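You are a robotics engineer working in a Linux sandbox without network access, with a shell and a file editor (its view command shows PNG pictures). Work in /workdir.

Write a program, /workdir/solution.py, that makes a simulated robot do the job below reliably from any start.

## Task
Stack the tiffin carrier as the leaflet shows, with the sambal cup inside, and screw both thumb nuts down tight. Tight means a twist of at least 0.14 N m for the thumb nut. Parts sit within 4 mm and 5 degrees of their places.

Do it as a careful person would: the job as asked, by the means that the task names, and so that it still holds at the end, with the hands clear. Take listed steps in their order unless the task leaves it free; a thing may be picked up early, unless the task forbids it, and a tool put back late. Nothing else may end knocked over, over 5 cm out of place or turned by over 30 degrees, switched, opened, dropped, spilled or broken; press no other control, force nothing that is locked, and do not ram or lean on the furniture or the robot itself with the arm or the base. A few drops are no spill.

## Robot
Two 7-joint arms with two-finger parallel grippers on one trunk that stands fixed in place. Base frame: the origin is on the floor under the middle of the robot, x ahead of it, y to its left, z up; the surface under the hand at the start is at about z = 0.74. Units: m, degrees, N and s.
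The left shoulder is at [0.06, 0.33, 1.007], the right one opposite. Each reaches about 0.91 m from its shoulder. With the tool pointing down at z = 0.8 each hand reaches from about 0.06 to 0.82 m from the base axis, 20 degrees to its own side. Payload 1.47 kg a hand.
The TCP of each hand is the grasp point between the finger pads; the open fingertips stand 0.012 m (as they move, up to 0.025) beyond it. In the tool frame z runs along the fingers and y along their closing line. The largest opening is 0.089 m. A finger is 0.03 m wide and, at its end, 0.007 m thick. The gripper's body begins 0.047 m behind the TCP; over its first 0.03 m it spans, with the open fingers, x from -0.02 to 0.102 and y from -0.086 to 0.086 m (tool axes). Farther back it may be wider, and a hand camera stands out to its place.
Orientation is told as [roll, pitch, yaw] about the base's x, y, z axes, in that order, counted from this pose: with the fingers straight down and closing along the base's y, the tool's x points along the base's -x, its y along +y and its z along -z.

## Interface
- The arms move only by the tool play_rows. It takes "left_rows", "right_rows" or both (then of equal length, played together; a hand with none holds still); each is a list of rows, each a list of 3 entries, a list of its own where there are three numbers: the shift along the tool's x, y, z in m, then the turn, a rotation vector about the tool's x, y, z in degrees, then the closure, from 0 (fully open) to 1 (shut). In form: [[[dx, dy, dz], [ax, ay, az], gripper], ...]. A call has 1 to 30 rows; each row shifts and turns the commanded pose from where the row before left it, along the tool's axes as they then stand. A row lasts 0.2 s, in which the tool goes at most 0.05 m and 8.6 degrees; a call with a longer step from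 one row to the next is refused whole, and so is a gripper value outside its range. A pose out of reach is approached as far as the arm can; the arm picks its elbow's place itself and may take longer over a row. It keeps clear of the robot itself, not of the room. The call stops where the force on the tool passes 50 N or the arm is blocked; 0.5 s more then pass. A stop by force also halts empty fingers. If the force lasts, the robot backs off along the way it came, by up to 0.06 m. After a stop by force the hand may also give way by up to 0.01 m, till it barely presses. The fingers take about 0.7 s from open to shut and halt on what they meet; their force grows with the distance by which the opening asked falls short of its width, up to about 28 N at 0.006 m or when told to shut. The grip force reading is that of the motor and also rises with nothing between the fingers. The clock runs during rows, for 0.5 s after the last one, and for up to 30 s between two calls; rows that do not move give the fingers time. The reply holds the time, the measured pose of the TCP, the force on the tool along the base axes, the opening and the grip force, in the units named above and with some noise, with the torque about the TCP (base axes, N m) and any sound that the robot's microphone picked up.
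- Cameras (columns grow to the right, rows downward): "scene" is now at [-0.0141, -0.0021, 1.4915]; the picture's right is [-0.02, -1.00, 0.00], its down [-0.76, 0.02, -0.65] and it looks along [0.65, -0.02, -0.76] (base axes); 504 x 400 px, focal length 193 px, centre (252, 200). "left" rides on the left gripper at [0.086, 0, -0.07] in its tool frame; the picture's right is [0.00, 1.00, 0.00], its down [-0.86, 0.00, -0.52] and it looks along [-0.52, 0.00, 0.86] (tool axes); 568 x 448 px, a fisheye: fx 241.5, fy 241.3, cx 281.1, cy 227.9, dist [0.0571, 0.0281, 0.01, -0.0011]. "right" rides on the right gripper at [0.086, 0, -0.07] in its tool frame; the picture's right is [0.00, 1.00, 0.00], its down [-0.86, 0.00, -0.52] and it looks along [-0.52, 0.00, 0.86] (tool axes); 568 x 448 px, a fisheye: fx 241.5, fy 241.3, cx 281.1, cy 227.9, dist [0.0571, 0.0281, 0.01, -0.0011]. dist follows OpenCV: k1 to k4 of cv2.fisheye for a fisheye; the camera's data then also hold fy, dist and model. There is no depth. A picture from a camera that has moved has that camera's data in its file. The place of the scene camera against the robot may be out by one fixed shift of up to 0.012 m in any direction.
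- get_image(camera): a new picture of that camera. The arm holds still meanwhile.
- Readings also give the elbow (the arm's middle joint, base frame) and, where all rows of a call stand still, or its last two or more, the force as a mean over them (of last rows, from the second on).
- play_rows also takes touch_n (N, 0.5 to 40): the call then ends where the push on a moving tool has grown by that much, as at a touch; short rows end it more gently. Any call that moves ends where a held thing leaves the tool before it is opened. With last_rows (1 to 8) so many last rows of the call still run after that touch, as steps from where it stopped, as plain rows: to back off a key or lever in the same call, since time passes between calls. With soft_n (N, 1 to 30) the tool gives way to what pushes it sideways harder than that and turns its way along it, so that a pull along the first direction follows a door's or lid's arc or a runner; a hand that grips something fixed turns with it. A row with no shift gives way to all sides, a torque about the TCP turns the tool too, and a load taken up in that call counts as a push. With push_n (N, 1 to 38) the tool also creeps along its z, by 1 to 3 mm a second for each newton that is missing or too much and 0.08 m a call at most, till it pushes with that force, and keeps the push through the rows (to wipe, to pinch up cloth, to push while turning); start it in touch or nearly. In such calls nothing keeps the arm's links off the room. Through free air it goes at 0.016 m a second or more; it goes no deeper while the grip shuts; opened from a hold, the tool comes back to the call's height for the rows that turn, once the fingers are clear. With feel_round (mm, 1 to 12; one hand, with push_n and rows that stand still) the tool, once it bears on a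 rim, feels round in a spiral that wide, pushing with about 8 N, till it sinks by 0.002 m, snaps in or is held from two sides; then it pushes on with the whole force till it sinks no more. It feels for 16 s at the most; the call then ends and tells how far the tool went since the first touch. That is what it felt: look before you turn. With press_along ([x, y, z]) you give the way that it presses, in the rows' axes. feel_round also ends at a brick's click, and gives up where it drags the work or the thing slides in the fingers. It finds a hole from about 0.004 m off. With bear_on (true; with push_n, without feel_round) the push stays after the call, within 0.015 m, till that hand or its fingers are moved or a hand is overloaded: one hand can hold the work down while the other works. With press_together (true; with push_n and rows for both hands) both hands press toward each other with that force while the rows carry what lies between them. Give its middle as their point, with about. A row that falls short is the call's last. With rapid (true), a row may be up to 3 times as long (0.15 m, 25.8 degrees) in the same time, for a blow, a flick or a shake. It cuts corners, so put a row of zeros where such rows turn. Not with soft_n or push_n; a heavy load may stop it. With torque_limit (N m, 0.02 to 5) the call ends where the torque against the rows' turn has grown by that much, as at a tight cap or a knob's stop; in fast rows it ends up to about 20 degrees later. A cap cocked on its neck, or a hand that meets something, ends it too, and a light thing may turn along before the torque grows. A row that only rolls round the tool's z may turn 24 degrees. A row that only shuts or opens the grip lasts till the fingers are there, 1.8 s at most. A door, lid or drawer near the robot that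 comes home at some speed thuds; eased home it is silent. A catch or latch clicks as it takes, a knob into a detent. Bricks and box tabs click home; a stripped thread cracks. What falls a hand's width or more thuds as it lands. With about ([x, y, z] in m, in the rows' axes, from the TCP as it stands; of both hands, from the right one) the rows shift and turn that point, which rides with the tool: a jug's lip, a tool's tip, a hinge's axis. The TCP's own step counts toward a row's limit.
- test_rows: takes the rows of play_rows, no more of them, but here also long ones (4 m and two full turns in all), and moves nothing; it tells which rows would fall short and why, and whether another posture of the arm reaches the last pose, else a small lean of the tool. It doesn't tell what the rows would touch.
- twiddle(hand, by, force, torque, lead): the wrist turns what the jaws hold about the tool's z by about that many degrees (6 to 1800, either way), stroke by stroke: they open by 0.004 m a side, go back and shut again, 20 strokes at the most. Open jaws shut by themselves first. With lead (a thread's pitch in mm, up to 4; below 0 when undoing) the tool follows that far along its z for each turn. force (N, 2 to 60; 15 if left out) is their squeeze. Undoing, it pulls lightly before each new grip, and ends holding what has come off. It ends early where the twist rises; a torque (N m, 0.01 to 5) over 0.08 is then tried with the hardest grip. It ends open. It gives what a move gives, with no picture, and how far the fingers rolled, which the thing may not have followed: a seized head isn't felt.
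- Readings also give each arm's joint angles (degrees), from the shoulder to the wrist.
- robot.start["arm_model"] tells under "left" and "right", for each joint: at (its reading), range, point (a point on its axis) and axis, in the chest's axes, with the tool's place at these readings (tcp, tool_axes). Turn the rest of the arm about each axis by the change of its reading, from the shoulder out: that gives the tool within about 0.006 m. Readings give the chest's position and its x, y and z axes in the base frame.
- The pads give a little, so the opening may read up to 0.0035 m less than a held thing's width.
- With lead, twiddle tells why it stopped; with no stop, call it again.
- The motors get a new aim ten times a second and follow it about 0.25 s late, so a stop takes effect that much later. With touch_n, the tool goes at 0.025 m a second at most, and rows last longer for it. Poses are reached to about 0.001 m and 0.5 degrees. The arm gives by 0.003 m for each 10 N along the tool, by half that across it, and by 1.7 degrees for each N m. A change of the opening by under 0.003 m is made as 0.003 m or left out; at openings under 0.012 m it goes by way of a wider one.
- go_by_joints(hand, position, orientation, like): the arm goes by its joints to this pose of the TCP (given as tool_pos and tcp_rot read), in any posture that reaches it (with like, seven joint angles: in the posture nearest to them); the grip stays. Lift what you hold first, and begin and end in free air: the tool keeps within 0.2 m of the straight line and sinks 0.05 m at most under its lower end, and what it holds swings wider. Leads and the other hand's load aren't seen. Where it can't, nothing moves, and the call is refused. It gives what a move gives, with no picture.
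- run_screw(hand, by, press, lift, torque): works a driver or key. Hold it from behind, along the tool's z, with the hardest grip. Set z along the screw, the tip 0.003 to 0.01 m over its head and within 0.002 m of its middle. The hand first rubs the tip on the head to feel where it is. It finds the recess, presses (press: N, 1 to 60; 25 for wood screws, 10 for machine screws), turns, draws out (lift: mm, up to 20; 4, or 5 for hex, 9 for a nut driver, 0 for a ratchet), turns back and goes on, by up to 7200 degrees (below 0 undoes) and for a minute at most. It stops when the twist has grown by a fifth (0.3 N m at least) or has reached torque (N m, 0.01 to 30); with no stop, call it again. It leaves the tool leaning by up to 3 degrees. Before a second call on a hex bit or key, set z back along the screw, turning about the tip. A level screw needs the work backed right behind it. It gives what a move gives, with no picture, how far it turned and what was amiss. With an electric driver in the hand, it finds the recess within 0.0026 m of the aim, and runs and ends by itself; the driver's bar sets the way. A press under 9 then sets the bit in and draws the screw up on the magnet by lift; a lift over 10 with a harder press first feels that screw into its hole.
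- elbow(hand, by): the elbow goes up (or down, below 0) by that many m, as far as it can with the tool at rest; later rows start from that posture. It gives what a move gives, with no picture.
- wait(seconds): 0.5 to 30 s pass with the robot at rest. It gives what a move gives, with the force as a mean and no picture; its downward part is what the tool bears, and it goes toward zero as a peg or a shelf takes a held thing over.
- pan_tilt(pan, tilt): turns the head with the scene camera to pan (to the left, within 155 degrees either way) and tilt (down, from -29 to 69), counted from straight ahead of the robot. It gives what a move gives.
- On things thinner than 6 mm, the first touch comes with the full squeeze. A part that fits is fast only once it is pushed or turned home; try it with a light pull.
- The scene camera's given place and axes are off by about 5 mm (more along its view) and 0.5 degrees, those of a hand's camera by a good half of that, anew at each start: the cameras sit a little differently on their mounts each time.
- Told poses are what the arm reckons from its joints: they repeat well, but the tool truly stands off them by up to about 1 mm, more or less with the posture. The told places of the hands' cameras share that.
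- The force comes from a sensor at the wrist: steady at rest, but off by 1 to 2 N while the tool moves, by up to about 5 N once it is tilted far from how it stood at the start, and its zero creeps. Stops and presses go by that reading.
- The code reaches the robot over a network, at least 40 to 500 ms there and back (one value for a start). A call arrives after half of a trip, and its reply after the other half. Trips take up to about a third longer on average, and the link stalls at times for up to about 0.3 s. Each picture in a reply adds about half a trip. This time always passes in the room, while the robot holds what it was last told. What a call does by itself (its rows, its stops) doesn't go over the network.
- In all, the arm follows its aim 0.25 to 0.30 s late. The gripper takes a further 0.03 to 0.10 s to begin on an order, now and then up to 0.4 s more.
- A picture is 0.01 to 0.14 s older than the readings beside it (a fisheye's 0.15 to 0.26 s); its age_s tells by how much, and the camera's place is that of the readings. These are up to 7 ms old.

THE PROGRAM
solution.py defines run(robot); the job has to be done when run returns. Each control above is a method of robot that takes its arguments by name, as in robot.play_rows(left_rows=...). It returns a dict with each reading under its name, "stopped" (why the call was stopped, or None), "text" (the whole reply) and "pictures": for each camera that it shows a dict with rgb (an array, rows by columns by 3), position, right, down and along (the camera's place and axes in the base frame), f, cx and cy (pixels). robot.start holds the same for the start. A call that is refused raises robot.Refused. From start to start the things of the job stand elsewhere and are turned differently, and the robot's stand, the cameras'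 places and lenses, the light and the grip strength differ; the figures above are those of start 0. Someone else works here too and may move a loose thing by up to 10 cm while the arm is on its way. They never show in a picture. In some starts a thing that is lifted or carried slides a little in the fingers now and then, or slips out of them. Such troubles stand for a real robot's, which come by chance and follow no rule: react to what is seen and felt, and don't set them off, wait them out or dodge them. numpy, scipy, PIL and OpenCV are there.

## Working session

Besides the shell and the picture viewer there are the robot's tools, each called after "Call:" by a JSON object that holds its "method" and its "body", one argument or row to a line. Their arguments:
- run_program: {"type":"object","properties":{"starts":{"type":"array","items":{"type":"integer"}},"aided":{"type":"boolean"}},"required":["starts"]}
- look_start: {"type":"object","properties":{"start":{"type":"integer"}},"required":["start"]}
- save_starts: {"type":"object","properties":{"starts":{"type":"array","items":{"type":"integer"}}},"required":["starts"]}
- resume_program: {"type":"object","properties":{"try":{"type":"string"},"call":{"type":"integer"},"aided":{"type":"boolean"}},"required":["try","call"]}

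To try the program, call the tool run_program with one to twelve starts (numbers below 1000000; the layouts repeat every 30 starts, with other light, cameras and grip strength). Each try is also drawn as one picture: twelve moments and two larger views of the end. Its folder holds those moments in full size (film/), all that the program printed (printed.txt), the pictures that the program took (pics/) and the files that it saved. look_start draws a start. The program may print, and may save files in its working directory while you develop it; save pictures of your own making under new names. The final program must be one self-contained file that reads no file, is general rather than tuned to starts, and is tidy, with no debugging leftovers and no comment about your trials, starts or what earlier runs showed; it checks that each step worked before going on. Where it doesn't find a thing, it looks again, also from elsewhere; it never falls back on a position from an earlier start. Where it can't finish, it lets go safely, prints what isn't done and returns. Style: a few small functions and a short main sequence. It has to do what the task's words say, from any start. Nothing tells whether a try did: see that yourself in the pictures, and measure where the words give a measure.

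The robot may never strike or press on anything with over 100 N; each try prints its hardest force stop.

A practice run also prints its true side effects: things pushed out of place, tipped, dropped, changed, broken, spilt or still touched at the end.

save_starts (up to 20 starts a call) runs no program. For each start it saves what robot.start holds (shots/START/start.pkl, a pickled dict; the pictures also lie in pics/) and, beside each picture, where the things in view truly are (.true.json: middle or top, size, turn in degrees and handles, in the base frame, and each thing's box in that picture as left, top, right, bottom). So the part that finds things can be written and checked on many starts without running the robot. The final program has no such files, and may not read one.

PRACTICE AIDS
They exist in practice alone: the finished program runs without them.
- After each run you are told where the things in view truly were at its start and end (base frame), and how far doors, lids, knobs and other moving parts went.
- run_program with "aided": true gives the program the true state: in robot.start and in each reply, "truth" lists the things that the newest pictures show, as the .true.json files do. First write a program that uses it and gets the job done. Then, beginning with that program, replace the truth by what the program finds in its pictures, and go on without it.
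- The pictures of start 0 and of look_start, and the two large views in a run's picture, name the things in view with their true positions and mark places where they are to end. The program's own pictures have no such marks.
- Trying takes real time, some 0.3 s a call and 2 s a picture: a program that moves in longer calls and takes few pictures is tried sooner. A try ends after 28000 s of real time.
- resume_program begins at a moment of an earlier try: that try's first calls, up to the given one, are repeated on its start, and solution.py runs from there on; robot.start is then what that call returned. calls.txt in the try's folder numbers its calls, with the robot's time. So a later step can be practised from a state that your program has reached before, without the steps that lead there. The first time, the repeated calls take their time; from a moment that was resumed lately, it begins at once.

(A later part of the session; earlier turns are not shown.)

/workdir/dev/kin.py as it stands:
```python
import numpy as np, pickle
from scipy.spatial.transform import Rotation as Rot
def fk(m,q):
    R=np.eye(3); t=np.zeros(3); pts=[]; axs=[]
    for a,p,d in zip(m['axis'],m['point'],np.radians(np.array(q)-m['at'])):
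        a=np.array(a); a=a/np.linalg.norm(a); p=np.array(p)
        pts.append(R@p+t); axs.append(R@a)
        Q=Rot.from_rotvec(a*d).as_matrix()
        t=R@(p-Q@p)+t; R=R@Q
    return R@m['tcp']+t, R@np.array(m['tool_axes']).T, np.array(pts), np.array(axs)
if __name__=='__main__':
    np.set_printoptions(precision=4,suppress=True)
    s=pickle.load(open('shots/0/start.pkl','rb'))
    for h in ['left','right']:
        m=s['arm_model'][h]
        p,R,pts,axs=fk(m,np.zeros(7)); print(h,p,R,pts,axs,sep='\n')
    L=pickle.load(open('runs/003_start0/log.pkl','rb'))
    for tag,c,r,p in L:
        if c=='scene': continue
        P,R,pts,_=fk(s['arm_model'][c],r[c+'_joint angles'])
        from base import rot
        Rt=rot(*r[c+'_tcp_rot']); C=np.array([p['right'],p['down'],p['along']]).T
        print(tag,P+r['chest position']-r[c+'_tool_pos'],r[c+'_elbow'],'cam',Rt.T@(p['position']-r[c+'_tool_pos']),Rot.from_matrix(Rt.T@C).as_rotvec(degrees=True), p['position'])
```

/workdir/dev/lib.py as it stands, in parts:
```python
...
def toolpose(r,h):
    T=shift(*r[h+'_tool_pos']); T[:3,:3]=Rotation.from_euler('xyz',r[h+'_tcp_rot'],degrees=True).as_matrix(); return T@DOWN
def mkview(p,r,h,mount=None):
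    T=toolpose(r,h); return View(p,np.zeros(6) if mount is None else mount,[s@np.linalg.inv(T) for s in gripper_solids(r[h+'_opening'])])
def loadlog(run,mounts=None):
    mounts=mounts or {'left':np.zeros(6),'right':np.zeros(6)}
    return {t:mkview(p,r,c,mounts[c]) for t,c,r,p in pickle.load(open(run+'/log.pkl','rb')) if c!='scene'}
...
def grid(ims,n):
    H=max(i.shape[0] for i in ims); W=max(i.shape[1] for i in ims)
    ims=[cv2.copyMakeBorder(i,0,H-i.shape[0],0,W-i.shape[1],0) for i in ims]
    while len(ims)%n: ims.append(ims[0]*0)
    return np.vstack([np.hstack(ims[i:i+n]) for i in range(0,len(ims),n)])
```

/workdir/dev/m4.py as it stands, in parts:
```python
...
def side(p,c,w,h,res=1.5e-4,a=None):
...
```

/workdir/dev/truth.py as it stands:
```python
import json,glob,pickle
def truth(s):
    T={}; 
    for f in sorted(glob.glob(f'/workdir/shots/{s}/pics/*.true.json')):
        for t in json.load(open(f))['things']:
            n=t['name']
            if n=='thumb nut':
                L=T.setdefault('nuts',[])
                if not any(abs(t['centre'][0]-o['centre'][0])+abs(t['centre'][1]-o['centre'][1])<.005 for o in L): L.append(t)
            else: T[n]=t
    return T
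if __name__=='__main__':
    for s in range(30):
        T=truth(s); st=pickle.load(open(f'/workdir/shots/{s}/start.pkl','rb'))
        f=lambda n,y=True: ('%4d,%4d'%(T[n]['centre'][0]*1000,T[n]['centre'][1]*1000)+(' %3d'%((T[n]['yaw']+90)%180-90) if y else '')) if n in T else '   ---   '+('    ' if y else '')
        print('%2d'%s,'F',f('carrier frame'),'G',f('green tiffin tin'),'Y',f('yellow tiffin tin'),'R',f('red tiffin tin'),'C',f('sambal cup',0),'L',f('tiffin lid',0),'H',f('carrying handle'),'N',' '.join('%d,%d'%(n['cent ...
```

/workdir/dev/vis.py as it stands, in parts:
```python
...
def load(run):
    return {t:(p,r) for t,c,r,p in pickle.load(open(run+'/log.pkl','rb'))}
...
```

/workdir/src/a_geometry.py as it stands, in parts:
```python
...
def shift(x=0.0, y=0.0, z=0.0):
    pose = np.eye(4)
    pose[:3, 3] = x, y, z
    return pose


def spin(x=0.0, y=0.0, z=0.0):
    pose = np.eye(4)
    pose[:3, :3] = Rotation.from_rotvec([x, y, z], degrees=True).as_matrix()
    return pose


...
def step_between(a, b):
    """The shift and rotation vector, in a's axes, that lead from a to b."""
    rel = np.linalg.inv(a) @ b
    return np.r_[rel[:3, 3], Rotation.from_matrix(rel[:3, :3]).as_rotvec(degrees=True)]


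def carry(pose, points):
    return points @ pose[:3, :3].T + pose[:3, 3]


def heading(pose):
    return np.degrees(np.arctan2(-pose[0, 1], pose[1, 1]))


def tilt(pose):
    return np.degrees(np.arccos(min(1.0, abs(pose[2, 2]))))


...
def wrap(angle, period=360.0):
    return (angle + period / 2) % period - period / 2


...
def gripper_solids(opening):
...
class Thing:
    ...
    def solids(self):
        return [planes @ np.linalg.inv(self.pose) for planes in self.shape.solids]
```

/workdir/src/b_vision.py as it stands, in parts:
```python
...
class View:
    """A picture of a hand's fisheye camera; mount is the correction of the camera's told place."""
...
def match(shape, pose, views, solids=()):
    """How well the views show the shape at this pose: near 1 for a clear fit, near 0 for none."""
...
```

```bash
cd /workdir; cat > dev/t2.py <<'E'
from lib import *
D=loadlog('runs/004_start0'); print(list(D))
ims=[np.ascontiguousarray(D[k].picture['rgb'][::-1,::-1,::-1]) for k in ['frame154','red0']]
cv2.imwrite('view/a.png',grid(ims,2))
E
python3 dev/t2.py; python3 dev/kin.py | head -40; python3 - <<'E'
import sys; sys.path.insert(0,'dev')
from truth import *
print(sorted({(truth(s)['carrier frame']['foot_top_z'][0]) for s in range(30)}))
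st=pickle.load(open('shots/0/start.pkl','rb')); print(st['arm_model']['left']['range'], list(st))
E
```

```text
['frame0', 'frame64', 'frame154', 'frame244', 'frame300', 'framet244', 'framet154', 'framet64', 'green30', 'green90', 'green180', 'green270', 'greent270', 'greent180', 'greent90', 'lid90', 'lid180', 'lid270', 'lidt180', 'handle180', 'handle90', 'handle20', 'handlet20', 'nut0', 'nut90', 'nut180', 'cup180', 'cup90', 'cup0', 'cupt0', 'red0', 'g0.3', 'g0.6', 'g0.8', 'g0.9', 'g1.0']
left
[-0.0408  0.3301  0.8823]
[[-1.     -0.0001  0.    ]
 [ 0.0001 -1.      0.    ]
 [ 0.      0.      1.    ]]
[[ 0.06    0.33    0.    ]
 [ 0.06    0.33    0.    ]
 [ 0.06    0.33    0.293 ]
 [ 0.1125  0.33    0.293 ]
 [ 0.0351  0.33    0.6355]
 [ 0.0351  0.33    0.6355]
 [-0.0409  0.33    0.7325]]
[[ 0.      0.     -1.    ]
 [ 0.      1.      0.    ]
 [ 0.     -0.     -1.    ]
 [-0.      1.      0.    ]
 [-0.0001  0.0001 -1.    ]
 [ 0.0001  1.      0.0001]
 [-0.     -0.     -1.    ]]
right
[-0.0411 -0.33    0.8823]
[[-1.     -0.0002  0.0001]
 [ 0.0002 -1.      0.0001]
 [ 0.0001  0.0001  1.    ]]
[[ 0.06   -0.33    0.    ]
 [ 0.06   -0.33    0.    ]
 [ 0.06   -0.33    0.293 ]
 [ 0.1125 -0.33    0.293 ]
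 [ 0.0349 -0.33    0.6355]
 [ 0.0349 -0.33    0.6355]
 [-0.0411 -0.33    0.7325]]
[[ 0.      0.      1.    ]
 [ 0.0001  1.      0.    ]
 [ 0.0001  0.      1.    ]
 [ 0.0001  1.     -0.    ]
 [ 0.      0.0001  1.    ]
 [ 0.0001  1.     -0.0001]
 [ 0.0001  0.0001  1.    ]]
[0.74]
[[-175.0, 175.0], [-116.0, 118.0], [-175.0, 175.0], [-3.0, 181.0], [-175.0, 175.0], [-95.0, 178.0], [-175.0, 175.0]] ['stopped', 'text', 'time', 'left_tool_pos', 'left_tcp_rot', 'left_wrist_force', 'left_wrist_torque', 'left_opening', 'left_gripper_force', 'left_joint angles', 'left_elbow', 'right_tool_pos', 'right_tcp_rot', 'right_wrist_force', 'right_wrist_torque', 'right_opening', 'right_gripper_force', 'right_joint angles', 'right_elbow', 'chest position', 'chest axes', 'head pan, tilt', 'pictures', 'arm_model']Traceback (most recent call last):
  File "/workdir/dev/kin.py", line 20, in <module>
    P,R,pts,_=fk(s['arm_model'][c],r[c+'_joint angles'])
                                   ~^^^^^^^^^^^^^^^^^^^
KeyError: 'left_joint angles'
```

View /workdir/view/a.png

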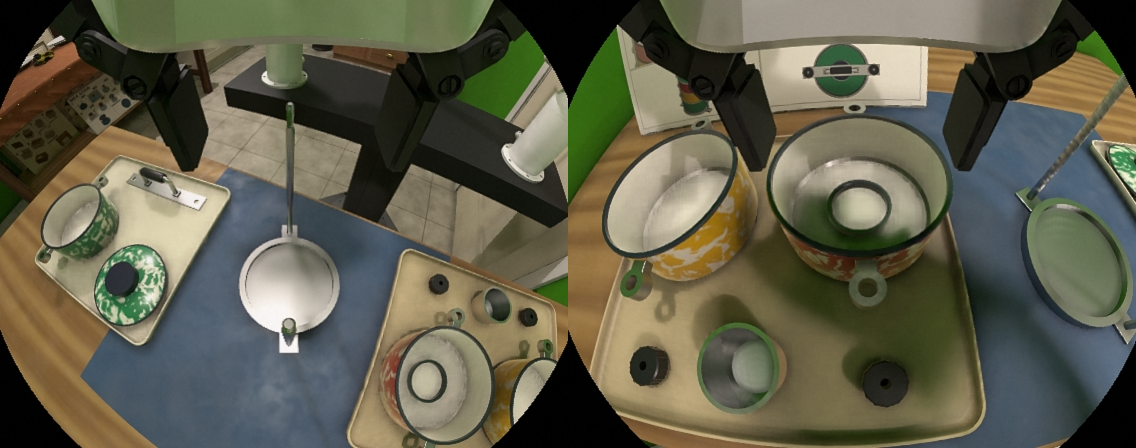

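```bash
cd /workdir; cat > src/c_arm.py <<'E'

# ---------------------------------------------------------------- moving

class Failed(Exception):
    """A step that did not work."""


def raised(pose, by):
    return shift(z=by) @ pose


class Arm:
    def __init__(self, robot, side):
        self.robot, self.side, self.reading = robot, side, robot.start
        self.sign = 1 if side == "left" else -1
        self.shoulder = np.array([0.06, 0.33 * self.sign, 1.007])
        self.mount, self.closure = np.zeros(6), 0.0

    def read(self, name):
        return np.array(self.reading[f"{self.side}_{name}"])

    def pose(self):
        pose = shift(*self.read("tool_pos"))
        pose[:3, :3] = Rotation.from_euler("xyz", self.read("tcp_rot"), degrees=True).as_matrix()
        return pose @ DOWN

    def wrist(self, pose):
        return carry(pose, np.array([0, 0, -0.2468])) - self.shoulder

    def bearing(self, pose):
        return np.degrees(np.arctan2(*self.wrist(pose)[1::-1]))

    def twist(self, pose):
        """How far the last joint stands from its middle, where the camera is on the far side."""
        return wrap(heading(pose) - self.bearing(pose) - 180)

    def slack(self, pose):
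        """How much farther the arm could reach."""
        x, y, z = self.wrist(pose)
        return 0.649 - np.hypot(np.hypot(x, y) - 0.076, z)

    def within_reach(self, pose):
        while self.slack(pose) < 0.008:
            pose = spin(z=self.bearing(pose)) @ shift(x=-0.003) @ spin(z=-self.bearing(pose)) @ pose
        return pose

    def play(self, steps, **options):
        """Plays the steps as rows and tells whether they all ran."""
        rows = [[list(step[:3]), list(step[3:]), self.closure] for step in np.array(steps, float).tolist()]
        for first in range(0, len(rows), 30):
            self.reading = self.robot.play_rows(**{f"{self.side}_rows": rows[first:first + 30]}, **options)
            if self.reading["stopped"]:
                return False
        return True

    def go(self, goal, stride=0.04, **options):
        """A straight move that turns the way round which the last joint has room for."""
        start = self.pose()
        turn = wrap(heading(goal) - heading(start))
        ahead = self.sign * self.read("joint angles")[6] + turn - self.bearing(goal) + self.bearing(start)
        turn += 360 * round((self.twist(goal) - ahead) / 360)
        way, lean = goal[:3, 3] - start[:3, 3], step_between(spin(z=turn) @ start, goal)[3:]
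        count = int(max(np.linalg.norm(way) / stride, (abs(turn) + np.linalg.norm(lean)) / 8)) + 1
        poses = [spin(z=turn * t) @ start @ spin(*lean * t) for t in np.linspace(0, 1, count + 1)]
        for index, pose in enumerate(poses):
            pose[:3, 3] = start[:3, 3] + way * index / count
        return self.play([step_between(a, b) for a, b in zip(poses, poses[1:])], **options)

    def rest(self):
        self.reading = self.robot.wait(seconds=0.5)

    def trim(self, goal):
        """Takes out what a move has left, in the whole millimetres and half degrees that the arm goes by."""
        self.rest()
        now = self.pose()
        way = np.round(goal[:3, 3] - now[:3, 3], 3)
        turn = np.round(2 * now[:3, :3] @ step_between(now, goal)[3:]) / 2
        if way.any() or turn.any():
            self.play([np.r_[way @ now[:3, :3], turn @ now[:3, :3]]])

    def grip(self, opening):
        self.closure = float(np.clip(1 - opening / FULL_OPENING, 0, 1))
        self.play([np.zeros(6)])

    def look(self):
        self.rest()
        picture = self.robot.get_image(camera=self.side)["pictures"][self.side]
        to_tool = np.linalg.inv(self.pose())
        return View(picture, self.mount, [planes @ to_tool for planes in gripper_solids(self.read("opening"))])
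E
cat > dev/harness.py <<'E'

# ================= dev harness
import pickle
np.set_printoptions(precision=4,suppress=True,linewidth=200)
LOG=[]; TAG=['']; NCALL=[0]
class Spy:
    def __init__(s,r): s._r=r; s.start=r.start; s.Refused=r.Refused; s.truth=r.start.get('truth'); s.f=open('trace.txt','w')
    def __getattr__(s,n):
        def call(**k):
            NCALL[0]+=1
            try: r=getattr(s._r,n)(**k)
            except Exception as e:
                s.f.write(f'{NCALL[0]} {n} REFUSED {e}\n'); s.f.flush(); raise
            if r.get('truth'): s.truth=r['truth']
            h='left' if 'left_rows' in k or k.get('hand')=='left' else 'right' if 'right_rows' in k or k.get('hand')=='right' else getattr(s,'h','left')
            s.h=h
            o={a:b for a,b in k.items() if not a.endswith('_rows')}
            if h+'_tool_pos' in r:
                s.f.write(f"{NCALL[0]} {n} {h[0]} n={len(k.get(h+'_rows',[]))} {o} t={r['time']} p={r[h+'_tool_pos']} r={r[h+'_tcp_rot']} F={r[h+'_wrist_force']} T={r[h+'_wrist_torque']} o={r[h+'_opening']} g={r[h+'_gripper_force']} J={r[h+'_joint angles']} e={r[h+'_elbow']} {r['stopped'] or ''}\n")
                extra=[l for l in r['text'].split('\n') if not l.startswith(('left_','right_','time','chest','head'))]
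                if extra: s.f.write('      | '+' | '.join(extra)[:600]+'\n')
            else: s.f.write(f'{NCALL[0]} {n} {o}\n')
            s.f.flush(); return r
        return call
_look=Arm.look
def _spy_look(self,tag=None):
    v=_look(self); n=len(LOG); tag=tag or f'{n}{TAG[0]}'; LOG.append(tag); v.tag=tag
    with open('log.pkl','ab') as f: pickle.dump((tag,self.side,{k:x for k,x in self.reading.items() if k not in('pictures','arm_model')},v.picture,self.mount.copy(),self.robot.truth,NCALL[0]),f)
    return v
Arm.look=_spy_look
def P(T): return '(%.1f %.1f %.1f y%.1f t%.1f)'%(*(T[:3,3]*1000),heading(T),tilt(T))
def show(a,tag=''): print('#%d'%NCALL[0],tag,P(a.pose()),'F',a.read('wrist_force'),'T',a.read('wrist_torque'),'o',a.read('opening'),a.reading['stopped'] or '')
def true_pose(robot,name,near=None):
    L=[t for t in robot.truth or [] if t['name'].startswith(name)]
    if not L: return None
    t=min(L,key=lambda t:np.hypot(*(np.array(t['centre'][:2])-near[:2,3]))) if near is not None else L[0]
    return shift(*t['centre'][:2],t['foot_top_z'][0])@spin(z=t['yaw'])
E
cat > dev/e5.py <<'E'
def upright(T): return shift(*T[:3,3])@spin(z=heading(T))
def travel(a,goal,z=1.03):
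    now=a.pose()
    if now[2,3]<z-.005: a.go(a.within_reach(raised(now,z-now[2,3])))
    a.go(a.within_reach(raised(goal,max(0,z-goal[2,3])))); a.go(goal); a.trim(goal)
def park(a): travel(a,shift(.38,.36*a.sign,1.05)@spin(z=180-60*a.sign)@DOWN)
def calibrate(a,frame):
    vs=[]
    for sw,z in ((-90,1.0),(0,1.0),(90,1.0)):
        g=shift(*frame.pose[:2,3],z)@DOWN; g=shift(*g[:3,3])@spin(z=a.bearing(g)+180+sw*a.sign*-1)@DOWN
        travel(a,g,1.0); vs.append(a.look(f'cal{a.side[0]}{sw}'))
    frame.pose=fit(FRAME,frame.pose,vs,[.004,.004,0,0,0,2],(8,6,5,4,3,2,1.5,1.5),mount_spread=[.003]*3+[.4]*3)
    print('cal',a.side,P(frame.pose),a.mount*[1e3,1e3,1e3,1,1,1],match(FRAME,frame.pose,vs).round(2))
def stack(a,th,grasp,wide,frame,placed,entry,seat,flip,other=None):
    n=th.name; a.grip(FULL_OPENING)
    travel(a,raised(th.pose@grasp,.06)); v=a.look(n+'_over')
    th.pose=fit(th.shape,th.pose,[v],[.004,.004,.001,0,0,0 if th.shape.is_round else 3]); print(n,'over',P(th.pose),match(th.shape,th.pose,[v]).round(2))
    a.grip(wide); g=th.pose@grasp; a.go(raised(g,.04)); a.trim(raised(g,.04)); a.go(g,touch_n=4); show(a,'at')
    a.grip(0); show(a,'shut'); held=np.linalg.inv(a.pose())@th.pose
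    a.go(raised(a.pose(),.03)); v=a.look(n+'_lift'); show(a,'lift')
    sp=[.002,.002,.002,2,2,0 if th.shape.is_round else 2]
    T=fit(th.shape,a.pose()@held,[v],sp); print('  held change',step_between(a.pose()@held,T)*[1e3,1e3,1e3,1,1,1],match(th.shape,T,[v]).round(2)); held=np.linalg.inv(a.pose())@T
    goal=lambda z: frame.pose@flip@shift(z=z)@np.linalg.inv(held)
    travel(a,goal(entry+.006)); v=a.look(n+'_hover')
    T=fit(th.shape,a.pose()@held,[v],sp); print('  held change',step_between(a.pose()@held,T)*[1e3,1e3,1e3,1,1,1],match(th.shape,T,[v]).round(2)); held=np.linalg.inv(a.pose())@T; th.pose=T
    so=[s for t in placed+[th] for s in t.solids()]
    F=fit(FRAME,frame.pose,[v],[.002,.002,0,0,0,.3],(4,3,2,1.5),so); print('  frame change',step_between(frame.pose,F)*[1e3,1e3,1e3,1,1,1],match(FRAME,F,[v],so).round(2))
    a.go(goal(entry+.006)); a.trim(goal(entry+.006)); a.look(n+'_hover2')
    if other: other.look(n+'_side')
    for z in list(np.arange(entry-.01,seat,-.03))+[seat-.012]:
        ok=a.go(goal(z),stride=.004,touch_n=4); show(a,'down z=%.1f'%((a.pose()@held)[2,3]*1000-740))
        if not ok: break
    a.look(n+'_down'); show(a,'rest'); th.pose=a.pose()@held
    if other: other.look(n+'_side2')
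    if th.pose[2,3]-TABLE>seat+.012: raise Failed('stuck')
    a.grip(wide); show(a,'open'); a.go(raised(a.pose(),.01)); a.go(raised(a.pose(),1.03-a.pose()[2,3]),touch_n=6); show(a,'up'); a.grip(FULL_OPENING); v=a.look(n+'_after')
    T=fit(th.shape,th.pose,[v],[.002,.002,.003,1,1,0 if th.shape.is_round else 2]); print('  after',P(T),match(th.shape,T,[v]).round(2)); th.pose=T; placed.append(th)
def run(robot):
    robot=Spy(robot); L,R=Arm(robot,'left'),Arm(robot,'right')
    mk=lambda n,s,*p: (t:=Thing(n,s),setattr(t,'pose',shift(*p[:3])@spin(z=p[3])))[0]
    frame=mk('frame',FRAME,.552,-.076,.74,26); green=mk('green',TIN,.639,-.425,.744,5); yellow=mk('yellow',TIN,.594,.285,.744,2); red=mk('red',TIN,.601,.135,.744,2)
    cup=mk('cup',CUP,.478,.205,.744,0); lid=mk('lid',LID,.666,-.279,.744,0); handle=mk('handle',HANDLE,.507,-.348,.744,95)
    placed=[]; I=np.eye(4); B=spin(z=180)@DOWN
    park(L); calibrate(R,frame)
    stack(R,green,shift(0,-.0605,.053)@B,.03,frame,placed,ROD_TOP-.042,.004,I)
    park(R); calibrate(L,frame)
    stack(L,yellow,shift(0,.0605,.053)@B,.03,frame,placed,ROD_TOP-.042,.057,I)
    stack(L,red,shift(0,.0605,.053)@B,.03,frame,placed,ROD_TOP-.042,.11,I)
    stack(L,cup,shift(0,0,.042)@B,.066,frame,placed,.17,.113,spin(z=-45))
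    park(L)
    stack(R,lid,shift(0,0,.042)@B,.066,frame,placed,.19,.16,I)
    stack(R,handle,shift(0,0,.0506)@B,.04,frame,placed,ROD_TOP,.19,I)
    park(R); print('frame',P(frame.pose),'mounts',L.mount,R.mount,'calls',NCALL[0])
E
cat > dev/mk.sh <<'E'
#!/bin/bash
cd /workdir; cat "$@" > solution.py; python3 -c "import ast;ast.parse(open('solution.py').read())"; wc -l solution.py
E
chmod +x dev/mk.sh; dev/mk.sh src/[abc]_*.py dev/harness.py dev/e5.py
```

```text
543 solution.py
```

Call:
{"method": "run_program", "body": {
  "starts": [0],
  "aided": true
}}

```text
start 0: the program ran to its end; ended at 486 s after 282 calls; force stops 0; side effects: none; picture: runs/007_start0/film.png
truly, at the start (base frame, m): carrier frame middle [0.552, -0.076, 0.847], turned -154.0 degrees; green tiffin tin middle [0.639, -0.425, 0.773], turned 5.0 degrees; yellow tiffin tin middle [0.594, 0.285, 0.773], turned 2.0 degrees; red tiffin tin middle [0.601, 0.135, 0.773], turned 2.0 degrees; sambal cup middle [0.478, 0.205, 0.761], turned -178.0 degrees; tiffin lid middle [0.666, -0.279, 0.76], turned -176.0 degrees; carrying handle middle [0.507, -0.348, 0.769], turned -85.0 degrees; thumb nut middle [0.464, 0.29, 0.752], turned -178.0 degrees; thumb nut middle [0.471, 0.12, 0.752], turned -178.0 degrees; beige tray middle [0.563, 0.209, 0.747], turned -88.0 degrees; cream tray middle [0.604, -0.36, 0.747], turned -85.0 degrees
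truly, at the end (base frame, m): carrier frame middle [0.552, -0.075, 0.847], turned -154.0 degrees; green tiffin tin middle [0.554, -0.075, 0.774], turned 26.0 degrees; yellow tiffin tin middle [0.552, -0.074, 0.826], turned 26.0 degrees; red tiffin tin middle [0.552, -0.075, 0.878], turned 26.0 degrees; sambal cup middle [0.552, -0.075, 0.875], turned 164.0 degrees; tiffin lid middle [0.551, -0.076, 0.917], turned -150.0 degrees; carrying handle middle [0.551, -0.075, 0.958], turned -154.0 degrees; thumb nut middle [0.464, 0.29, 0.752], turned -178.0 degrees; thumb nut middle [0.471, 0.12, 0.752], turned -178.0 degrees; hall door lever middle [0.089, 0.572, 1.021], turned to -0.0 degrees (shut 0.0, open 40.0); cream tray middle [0.604, -0.36, 0.747], turned -85.0 degrees; beige tray middle [0.563, 0.209, 0.747], turned -88.0 degrees
truly, parts that move: hall door lever turns from 0 (shut) to 40 (open) degrees: -0 at the start, -0 to -0 on the way, -0 at the end
 0.4] T [ 0.05 -0.03  0.  ] o 0.0661 
#217 shut (666.9 -279.3 786.1 y-179.5 t0.1) F [-0.7 -0.3  3. ] T [ 0.19 -0.01  0.03] o 0.0499 
#220 lift (665.8 -279.2 814.0 y-179.5 t0.4) F [-0.3  0.  -0.7] T [ 0.01 -0.05  0.  ] o 0.0499 
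  held change [-0.1167 -0.7396 -0.0329 -0.388  -0.1249  0.    ] 0.59
  held change [0.472  0.1461 0.5071 0.2122 0.4879 0.    ] 0.41
  frame change [ 2.2655 -0.6334  0.      0.      0.     -0.377 ] 0.64
#233 down z=179.5 (550.8 -76.0 961.9 y-153.7 t0.5) F [-0.4  0.1 -0.7] T [ 0.   -0.06  0.  ] o 0.0499 
#234 down z=160.6 (550.9 -75.6 943.0 y-153.7 t0.6) F [-0.4 -0.2  0.6] T [ 0.07 -0.12  0.  ] o 0.0499 stopped in row 7 (right hand): the force on the tool changed by as much as was asked; the commanded pose now lies on the row's line, as far along as the tool got
#236 rest (551.1 -75.6 943.3 y-153.7 t0.4) F [-0.5  0.   0.6] T [ 0.01 -0.14 -0.01] o 0.0499 
#237 open (550.9 -75.7 943.0 y-153.7 t0.4) F [-0.4  0.   0.2] T [ 0.   -0.05  0.  ] o 0.0655 
#239 up (550.7 -76.2 1030.0 y-153.7 t0.4) F [-0.6 -0.2  0. ] T [ 0.04 -0.08 -0.01] o 0.0661 
  after (551.6 -76.1 901.0 y25.8 t0.3) 0.58
handle over (507.9 -349.1 743.4 y94.5 t0.0) 0.81
#253 at (508.0 -348.9 794.0 y-85.6 t0.1) F [-0.1 -0.1  0.1] T [ 0.03 -0.02  0.  ] o 0.0403 
#254 shut (507.8 -348.9 794.3 y-85.6 t0.1) F [-0.6  0.   0.5] T [ 0.   -0.03  0.  ] o 0.0168 
#257 lift (508.1 -348.8 823.9 y-85.6 t0.1) F [-0.4  0.  -0.8] T [ 0.01 -0.06  0.  ] o 0.0168 
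  held change [-0.4518 -0.1622  0.2273 -0.3846  0.9437 -0.6783] 0.7
  held change [ 0.935  -0.7764 -0.3394  0.6384 -0.2753  0.2284] 0.77
  frame change [ 0.164   1.5991  0.      0.      0.     -0.    ] 0.17
#270 down z=203.6 (549.8 -75.9 994.6 y-153.8 t0.8) F [-0.4 -0.1 -0.7] T [ 0.03 -0.06  0.  ] o 0.0165 
#271 down z=192.6 (550.5 -75.7 983.6 y-153.8 t0.8) F [-0.3 -0.1  0.4] T [ 0.01 -0.03  0.  ] o 0.0165 stopped in row 6 (right hand): the force on the tool changed by as much as was asked; the commanded pose now lies on the row's line, as far along as the tool got
#273 rest (550.5 -75.7 983.6 y-153.8 t0.8) F [-0.2 -0.1  0.1] T [ 0.01 -0.01  0.  ] o 0.0165 
#274 open (550.2 -75.8 983.6 y-153.8 t0.8) F [-0.4 -0.1  0.1] T [ 0.03 -0.06  0.  ] o 0.0403 
#276 up (549.6 -75.5 1029.3 y-153.8 t0.8) F [-0.4 -0.2 -0.3] T [ 0.04 -0.07  0.  ] o 0.0403 
  after (551.6 -76.2 931.8 y26.1 t0.3) 0.83
frame (551.0 -76.7 740.0 y25.8 t0.0) mounts [ 0.001  -0.0008 -0.0026 -0.1201 -0.0985 -0.0554] [ 0.002  -0.0028 -0.0001  0.1523  0.5981  0.2936] calls 282
```

```bash
cd /workdir; cut -c1-150 runs/007_start0/printed.txt | grep -v " up \| open \| lift " | head -75; awk '{print}' runs/007_start0/trace.txt | grep -o "e=\[[^]]*\]" | awk -F'[ ,\\]]+' '{print $3}' | sort -n | head -3
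```

```text
cal right (553.1 -76.4 740.0 y25.4 t0.0) [ 2.021  -2.8481 -0.1201  0.1523  0.5981  0.2936] 0.72
green over (639.7 -426.4 743.3 y4.4 t0.0) 0.85
#33 at (644.5 -486.7 795.8 y-175.5 t0.2) F [-0.2  0.2  0.1] T [-0.02 -0.04  0.  ] o 0.0304 
#34 shut (644.6 -486.7 796.1 y-175.5 t0.3) F [-0.5  0.1  0. ] T [ 0.05 -0.05  0.02] o 0.0064 
  held change [ 0.3044 -2.1558  0.3167 -0.5285  0.0791 -0.8078] 0.8
  held change [-0.488  -0.3243  0.0152 -0.2585  0.1025  0.0172] 0.62
  frame change [-0.2575  0.0517  0.      0.      0.     -0.1439] 0.71
#49 down z=161.7 (578.6 -128.4 953.3 y-154.0 t0.9) F [-0.1 -0.1 -1.4] T [-0.05 -0.06  0.  ] o 0.0064 
#50 down z=131.2 (579.8 -129.0 923.0 y-153.5 t0.7) F [-0.2 -0.1 -1.6] T [-0.06 -0.07  0.  ] o 0.0064 
#51 down z=101.5 (580.0 -128.6 893.3 y-153.6 t0.7) F [-0.7 -0.2 -1.2] T [-0.05 -0.15 -0.01] o 0.0064 
#52 down z=70.6 (578.9 -128.9 862.4 y-153.5 t0.7) F [-0.3 -0.5 -1.3] T [ 0.   -0.08  0.  ] o 0.0064 
#53 down z=41.7 (578.6 -129.1 833.1 y-154.0 t1.1) F [ 0.  -0.1 -1.4] T [-0.06 -0.05  0.  ] o 0.0064 
#54 down z=12.1 (579.7 -129.2 803.7 y-153.5 t0.9) F [-0.1 -0.1 -1.4] T [-0.06 -0.07  0.  ] o 0.0064 
#55 down z=5.6 (580.0 -129.1 797.3 y-153.5 t0.8) F [-0.4 -0.2  0.2] T [-0.05 -0.05  0.  ] o 0.0064 stopped in row 4 (right hand): the force on the too
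#57 rest (580.0 -129.1 797.3 y-153.5 t0.8) F [-0.1  0.   0. ] T [-0.06 -0.08  0.01] o 0.0064 
  after (554.3 -76.1 744.2 y25.4 t0.5) 0.72
cal left (551.0 -76.7 740.0 y25.8 t0.0) [ 1.0123 -0.7575 -2.5735 -0.1201 -0.0985 -0.0554] 0.48
yellow over (593.1 283.6 741.5 y2.1 t0.0) 0.74
#95 at (590.4 343.8 793.9 y-177.7 t0.1) F [-0.1 -0.2  0.2] T [0.03 0.01 0.  ] o 0.0296 
#96 shut (590.5 344.1 794.3 y-177.7 t0.2) F [0.1 0.1 0.3] T [0.02 0.01 0.02] o 0.0064 
  held change [-1.1957 -0.8589  0.4361  0.2422  0.082  -0.893 ] 0.67
  held change [-0.6884  0.3929  0.0669  0.0241  0.1668 -0.0609] 0.77
  frame change [-0.0911 -0.0273  0.      0.      0.     -0.0931] 0.61
#112 down z=160.8 (524.1 -22.0 952.9 y-153.0 t0.4) F [ 0.2 -0.1 -1.1] T [0.11 0.08 0.  ] o 0.0064 
#113 down z=132.0 (524.5 -21.3 924.0 y-153.1 t0.6) F [ 0.7 -2.3 -0.4] T [ 0.08 -0.01 -0.09] o 0.0064 
#114 down z=102.0 (525.0 -21.2 893.8 y-153.2 t0.8) F [-0.2 -1.4 -1.3] T [ 0.16  0.01 -0.02] o 0.0064 
#115 down z=71.4 (524.4 -21.6 863.3 y-152.8 t0.7) F [ 0.2 -1.4 -1. ] T [ 0.15  0.04 -0.1 ] o 0.0064 
#116 down z=55.1 (524.4 -21.1 847.3 y-153.0 t0.4) F [ 0.6 -0.9 -1.3] T [ 0.11  0.08 -0.06] o 0.0064 stopped in row 6 (left hand): the force on the too
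#118 rest (524.5 -21.3 847.3 y-152.9 t0.5) F [ 0.7 -0.6 -0.6] T [ 0.07  0.12 -0.04] o 0.0064 
  after (551.3 -76.0 794.7 y25.6 t0.5) 0.68
red over (599.5 133.7 741.8 y2.2 t0.0) 0.8
#135 at (597.0 193.8 794.5 y-177.8 t0.1) F [-0.1 -0.1  0.3] T [0.04 0.01 0.  ] o 0.0296 
#136 shut (597.1 193.9 794.9 y-177.7 t0.4) F [-0.1 -0.2  0.1] T [ 0.03 -0.01  0.03] o 0.0064 
  held change [-1.3412 -0.8855 -0.1306  0.464   0.2016 -1.002 ] 0.64
  held change [-0.6691  0.392  -0.4663  0.0008  0.1278 -0.1272] 0.7
  frame change [-0.0519  0.1953  0.      0.      0.     -0.05  ] 0.69
#152 down z=161.5 (525.2 -21.5 954.8 y-152.7 t0.8) F [-0.2 -0.5 -1.2] T [0.19 0.03 0.  ] o 0.0064 
#153 down z=131.1 (524.4 -21.7 924.5 y-152.8 t0.8) F [ 0.2 -1.  -1.2] T [ 0.14  0.03 -0.07] o 0.0064 
#154 down z=106.8 (525.5 -21.8 900.2 y-153.2 t0.7) F [-0.3 -0.2  0.3] T [ 0.03  0.06 -0.01] o 0.0064 stopped in row 9 (left hand): the force on the to
#156 rest (525.5 -21.8 900.1 y-153.2 t0.7) F [ 0.  -0.6  0.5] T [0.06 0.1  0.01] o 0.0064 
  after (551.7 -76.2 846.4 y25.5 t0.0) 0.75
cup over (476.9 203.6 742.7 y-0.0 t0.0) 0.72
#173 at (476.3 203.8 784.8 y179.9 t0.1) F [-0.2  0.   0.4] T [ 0.02 -0.01  0.  ] o 0.0664 
#174 shut (476.4 203.8 785.3 y179.9 t0.1) F [-0.2 -0.1  0.6] T [0.03 0.   0.  ] o 0.0516 
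  held change [-0.3959 -1.9399 -0.8347  0.2305 -0.0415  0.    ] 0.73
  held change [-0.1466 -0.3915 -0.1654 -0.1644  0.2984  0.    ] 0.66
  frame change [-0.876  -1.2666  0.      0.      0.      0.0253] 0.68
#190 down z=159.4 (551.0 -74.2 943.0 y160.8 t0.3) F [-0.2  0.  -0.3] T [0.02 0.   0.01] o 0.0516 
#191 down z=130.0 (552.1 -74.5 913.6 y160.8 t0.2) F [-0.1 -0.2  0. ] T [0.05 0.   0.  ] o 0.0516 
#192 down z=115.0 (551.4 -75.0 898.6 y160.8 t0.2) F [ 0.1 -0.1  0.7] T [-0.01  0.02  0.01] o 0.0516 stopped in row 6 (left hand): the force on the too
#194 rest (551.5 -75.0 898.6 y160.8 t0.2) F [ 0.  -0.1  0.6] T [0.04 0.05 0.03] o 0.0516 
  after (551.5 -76.7 855.9 y-19.1 t0.7) 0.69
lid over (666.5 -279.4 743.2 y-0.0 t0.0) 0.72
#216 at (666.5 -279.2 784.7 y-179.5 t0.1) F [-0.2 -0.3  0.4] T [ 0.05 -0.03  0.  ] o 0.0661 
#217 shut (666.9 -279.3 786.1 y-179.5 t0.1) F [-0.7 -0.3  3. ] T [ 0.19 -0.01  0.03] o 0.0499 
  held change [-0.1167 -0.7396 -0.0329 -0.388  -0.1249  0.    ] 0.59
  held change [0.472  0.1461 0.5071 0.2122 0.4879 0.    ] 0.41
  frame change [ 2.2655 -0.6334  0.      0.      0.     -0.377 ] 0.64
#233 down z=179.5 (550.8 -76.0 961.9 y-153.7 t0.5) F [-0.4  0.1 -0.7] T [ 0.   -0.06  0.  ] o 0.0499 
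#234 down z=160.6 (550.9 -75.6 943.0 y-153.7 t0.6) F [-0.4 -0.2  0.6] T [ 0.07 -0.12  0.  ] o 0.0499 stopped in row 7 (right hand): the force on the t
#236 rest (551.1 -75.6 943.3 y-153.7 t0.4) F [-0.5  0.   0.6] T [ 0.01 -0.14 -0.01] o 0.0499 
  after (551.6 -76.1 901.0 y25.8 t0.3) 0.58
handle over (507.9 -349.1 743.4 y94.5 t0.0) 0.81
#253 at (508.0 -348.9 794.0 y-85.6 t0.1) F [-0.1 -0.1  0.1] T [ 0.03 -0.02  0.  ] o 0.0403 
#254 shut (507.8 -348.9 794.3 y-85.6 t0.1) F [-0.6  0.   0.5] T [ 0.   -0.03  0.  ] o 0.0168 
  held change [-0.4518 -0.1622  0.2273 -0.3846  0.9437 -0.6783] 0.7
  held change [ 0.935  -0.7764 -0.3394  0.6384 -0.2753  0.2284] 0.77
  frame change [ 0.164   1.5991  0.      0.      0.     -0.    ] 0.17
#270 down z=203.6 (549.8 -75.9 994.6 y-153.8 t0.8) F [-0.4 -0.1 -0.7] T [ 0.03 -0.06  0.  ] o 0.0165 
#271 down z=192.6 (550.5 -75.7 983.6 y-153.8 t0.8) F [-0.3 -0.1  0.4] T [ 0.01 -0.03  0.  ] o 0.0165 stopped in row 6 (right hand): the force on the t
#273 rest (550.5 -75.7 983.6 y-153.8 t0.8) F [-0.2 -0.1  0.1] T [ 0.01 -0.01  0.  ] o 0.0165 
  after (551.6 -76.2 931.8 y26.1 t0.3) 0.83
frame (551.0 -76.7 740.0 y25.8 t0.0) mounts [ 0.001  -0.0008 -0.0026 -0.1201 -0.0985 -0.0554] [ 0.002  -0.0028 -0.0001  0.1523  0.5981  0.2936] calls 
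1.1951
1.1979
1.1979
```

View /workdir/runs/007_start0/film.png

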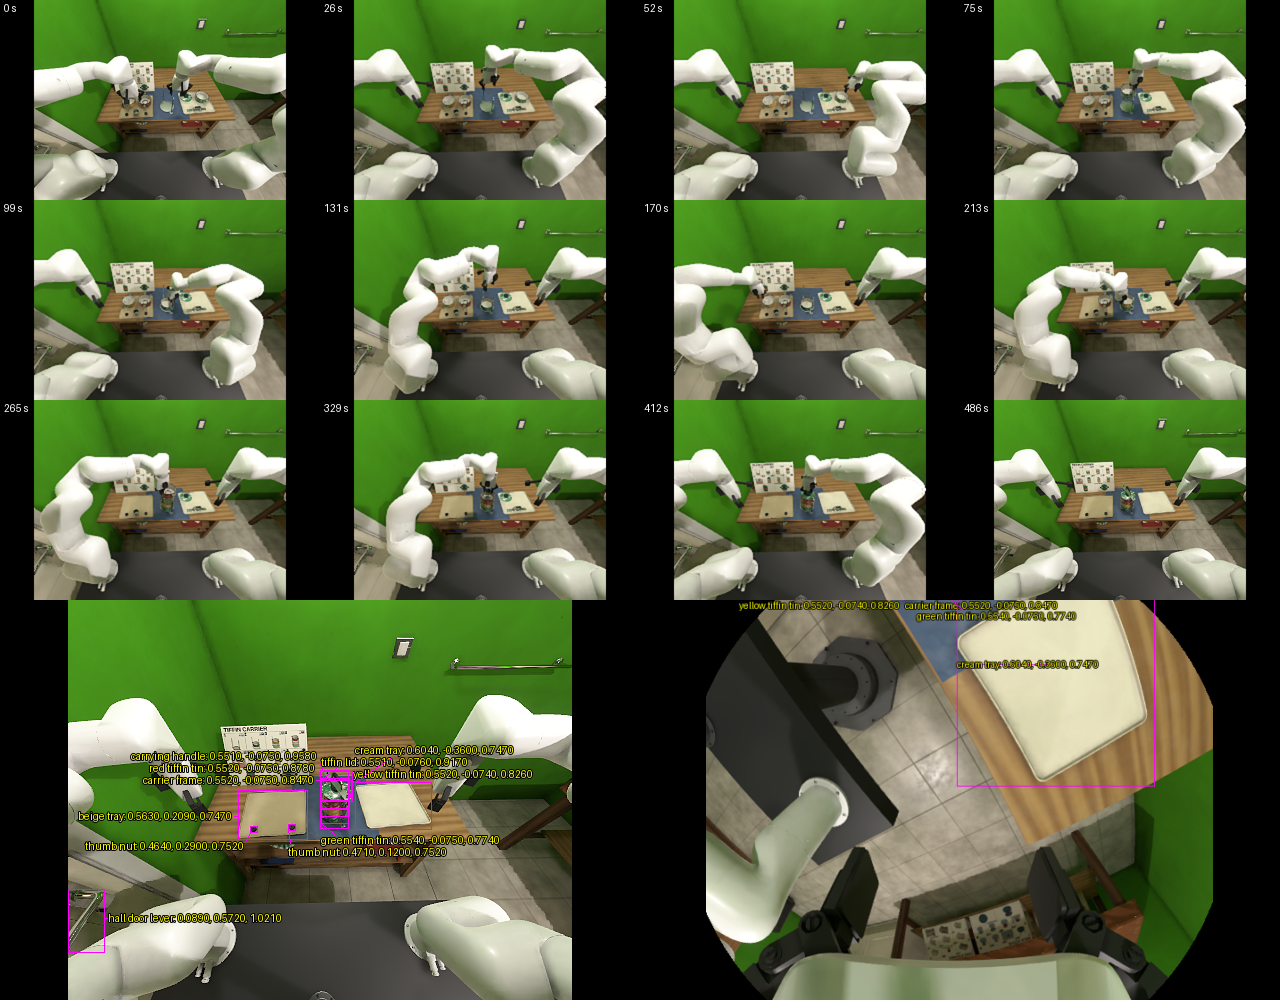

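```bash
cd /workdir; cat >> dev/lib.py <<'E'
def load2(run,same_mount=False):
    D={}; run=glob.glob(f'/workdir/runs/{run}*')[0] if '/' not in str(run) else run
    with open(run+'/log.pkl','rb') as f:
        while True:
            try: t,c,r,p,m,tr,n=pickle.load(f)
            except EOFError: break
            v=mkview(p,r,c,m); v.tool=toolpose(r,c); v.truth=tr; v.call=n; v.side=c; v.r=r; v.tag=t; D[t]=v
    return D
def raw(v,sc=1,text=None):
    im=cv2.resize(np.ascontiguousarray(v.picture['rgb'][::-1,::-1,::-1]),None,fx=sc,fy=sc,interpolation=cv2.INTER_AREA if sc<1 else cv2.INTER_CUBIC)
    cv2.putText(im,text or v.tag,(3,14),0,.45,(0,255,255),1,cv2.LINE_AA); return im
def P(T): return '(%.1f %.1f %.1f y%.1f t%.1f)'%(*(T[:3,3]*1000),heading(T),tilt(T))
E
cat > dev/sl.py <<'E'
from lib import *
D=load2(sys.argv[1])
if len(sys.argv)<3: print([(k,v.call) for k,v in D.items()]); sys.exit()
cv2.imwrite('/workdir/view/a.png',grid([raw(D[k],float(sys.argv[3])) for k in sys.argv[2].split(',')],int(sys.argv[4])))
E
python3 dev/sl.py 007 green_hover2,red_hover2,cup_hover2,cup_after,lid_hover2,handle_hover2 0.85 3
```

```text
(no output)
```

View /workdir/view/a.png

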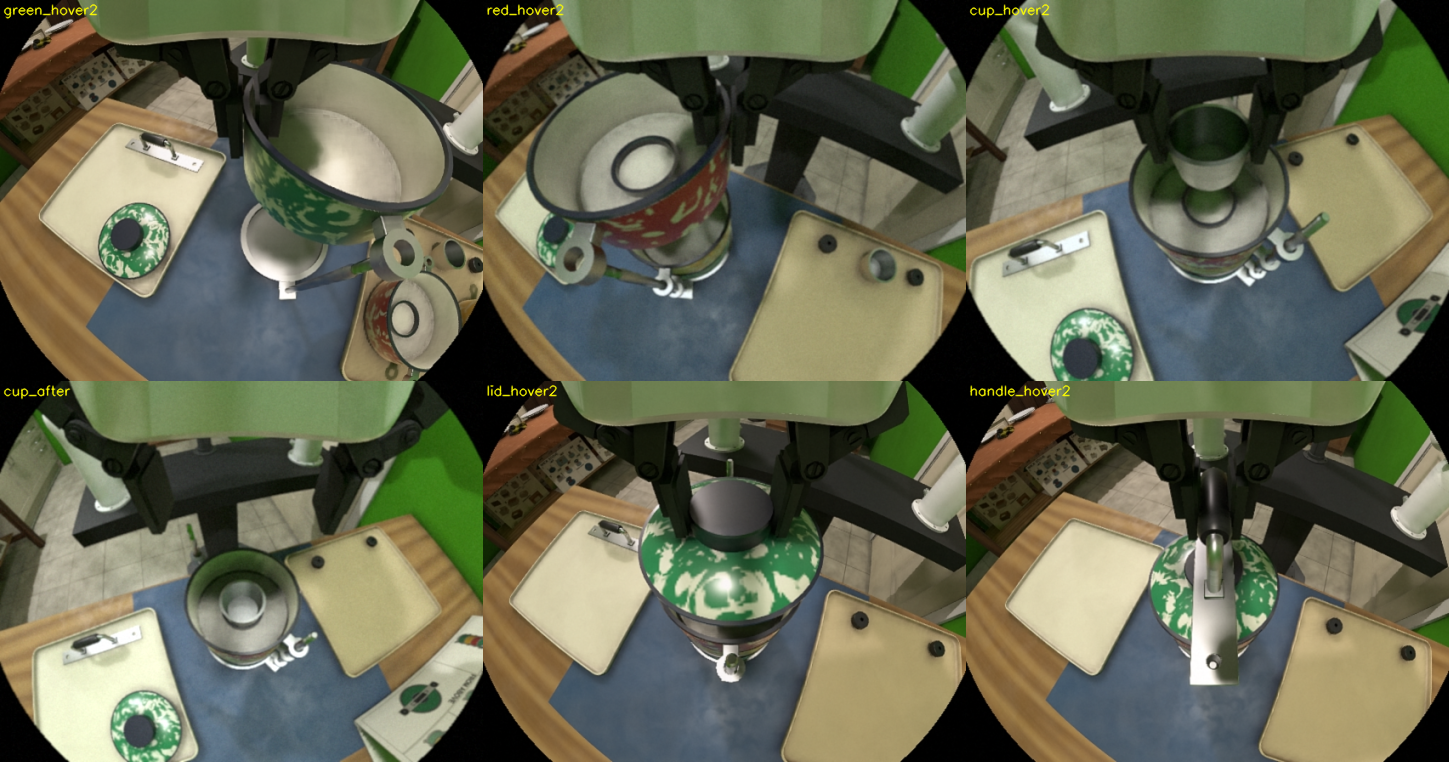

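```bash
cd /workdir; python3 - <<'E'
s=open('dev/e5.py').read()
open('dev/e_common.py','w').write(s[:s.index('def run(robot)')])
E
cat > dev/e6.py <<'E'
def run(robot):
    robot=Spy(robot); L,R=Arm(robot,'left'),Arm(robot,'right')
    R.mount[:]=[.0013,-.003,-.0005,.1,.75,.1]; L.mount[:]=[.001,-.0008,-.001,-.12,-.1,-.05]
    F=shift(.552,-.0755,.74)@spin(z=25.8); B=spin(z=180)@DOWN
    tip=F@shift(ROD_X,0,ROD_TOP); tip2=F@shift(-ROD_X,0,ROD_TOP)
    for i,T in enumerate((tip,tip2)):
        for yaw in (60,150,240):
            g=shift(*T[:2,3],1.01)@spin(z=yaw)@DOWN; travel(L,g,1.01); L.look(f'tip{i}_{yaw}')
    nut=Thing('nut',NUT); nut.pose=shift(.471,.12,.744); grasp=shift(0,0,.028)@B
    vs=[]
    for yaw in (-90,0,90):
        travel(L,raised(nut.pose@spin(z=yaw)@grasp,.04),1.03 if yaw==-90 else .8); vs.append(L.look(f'nut_over{yaw}'))
    nut.pose=fit(NUT,nut.pose,vs,[.004,.004,0,0,0,0],mount_spread=[.002]*3+[.1]*3); print(P(nut.pose),L.mount,match(NUT,nut.pose,vs))
    L.grip(.05); g=nut.pose@grasp; L.go(raised(g,.025)); L.trim(raised(g,.025)); L.go(g,touch_n=4); L.trim(g); show(L,'at'); L.look('nut_at')
    L.grip(0); show(L,'shut'); held=np.linalg.inv(L.pose())@nut.pose
    L.go(raised(L.pose(),.03)); v=L.look('nut_lift'); show(L,'lift')
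    T=fit(NUT,L.pose()@held,[v],[.002,.002,.0005,.5,.5,0]); held=np.linalg.inv(L.pose())@T; print('held',P(held),match(NUT,T,[v]))
    g=shift(*tip[:2,3],.9535+.028+.008)@spin(z=25.8+90)@DOWN
    travel(L,g); L.look('nut_hover'); show(L,'hover')
    # right hand watches from the side
    w=shift(tip[0,3]+.03,tip[1,3]-.17,1.0)@spin(z=90)@DOWN@spin(y=-35)
    travel(R,w,1.05); R.look('watch'); show(R,'watch')
E
dev/mk.sh src/[abc]_*.py dev/harness.py dev/e_common.py dev/e6.py; tail -3 runs/007_start0/calls.txt | cut -c1-200
```

```text
549 solution.py
280 482.7 s play_rows
281 484.6 s play_rows
282 486.1 s wait
```

Call:
{"method": "resume_program", "body": {
  "try": "007_start0",
  "call": 282,
  "aided": true
}}

```text
start 0: the program ran to its end; ended at 620 s after 76 calls; force stops 0; side effects: tiffin nut1 is still touched; picture: runs/008_start0/film.png
truly, at the start (base frame, m): carrier frame middle [0.552, -0.076, 0.847], turned -154.0 degrees; green tiffin tin middle [0.639, -0.425, 0.773], turned 5.0 degrees; yellow tiffin tin middle [0.594, 0.285, 0.773], turned 2.0 degrees; red tiffin tin middle [0.601, 0.135, 0.773], turned 2.0 degrees; sambal cup middle [0.478, 0.205, 0.761], turned -178.0 degrees; tiffin lid middle [0.666, -0.279, 0.76], turned -176.0 degrees; carrying handle middle [0.507, -0.348, 0.769], turned -85.0 degrees; thumb nut middle [0.464, 0.29, 0.752], turned -178.0 degrees; thumb nut middle [0.471, 0.12, 0.752], turned -178.0 degrees; beige tray middle [0.563, 0.209, 0.747], turned -88.0 degrees; cream tray middle [0.604, -0.36, 0.747], turned -85.0 degrees
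truly, at the end (base frame, m): carrier frame middle [0.552, -0.075, 0.847], turned -154.0 degrees; green tiffin tin middle [0.554, -0.075, 0.774], turned 26.0 degrees; yellow tiffin tin middle [0.552, -0.074, 0.826], turned 26.0 degrees; red tiffin tin middle [0.552, -0.075, 0.878], turned 26.0 degrees; tiffin lid middle [0.551, -0.076, 0.917], turned -150.0 degrees; carrying handle middle [0.551, -0.075, 0.958], turned -154.0 degrees; thumb nut middle [0.464, 0.29, 0.752], turned -178.0 degrees; thumb nut middle [0.623, -0.043, 0.969], turned 118.0 degrees; cream tray middle [0.604, -0.36, 0.747], turned -85.0 degrees; beige tray middle [0.563, 0.209, 0.747], turned -88.0 degrees; tiffin leaflet middle [0.854, 0.261, 0.873], turned -87.0 degrees
truly, parts that move: hall door lever turns from 0 (shut) to 40 (open) degrees: -0 at the start, -0 to -0 on the way, -0 at the end
(470.1 118.8 744.0 y-0.0 t0.0) [ 0.0001  0.0009 -0.0032 -0.1401 -0.1075 -0.0504] 0.5568933630534715
#58 at (470.2 118.5 772.4 y179.8 t0.3) F [-0.2 -0.4  0.6] T [ 0.07 -0.01 -0.01] o 0.0499 
#61 shut (470.2 118.5 772.5 y179.8 t0.3) F [-0.2 -0.6  0.7] T [ 0.09 -0.01 -0.01] o 0.0281 
#64 lift (470.0 119.0 802.5 y179.8 t0.3) F [-0.1 -0.5  0.1] T [ 0.08  0.   -0.02] o 0.0281 
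held (0.2 1.2 28.6 y179.8 t0.3) 0.31164889259193285
#71 hover (622.5 -41.8 989.2 y115.6 t0.2) F [-0.1 -0.4 -0.1] T [ 0.06  0.   -0.01] o 0.0281 
#76 watch (652.1 -211.4 999.6 y90.1 t35.2) F [-0.8  0.2 -0.4] T [ 0.04 -0.12 -0.07] o 0.0887
```

```bash
cd /workdir; python3 dev/sl.py 008 tip0_60,tip0_150,nut_over0,nut_at,nut_hover,watch 0.85 3
```

```text
(no output)
```

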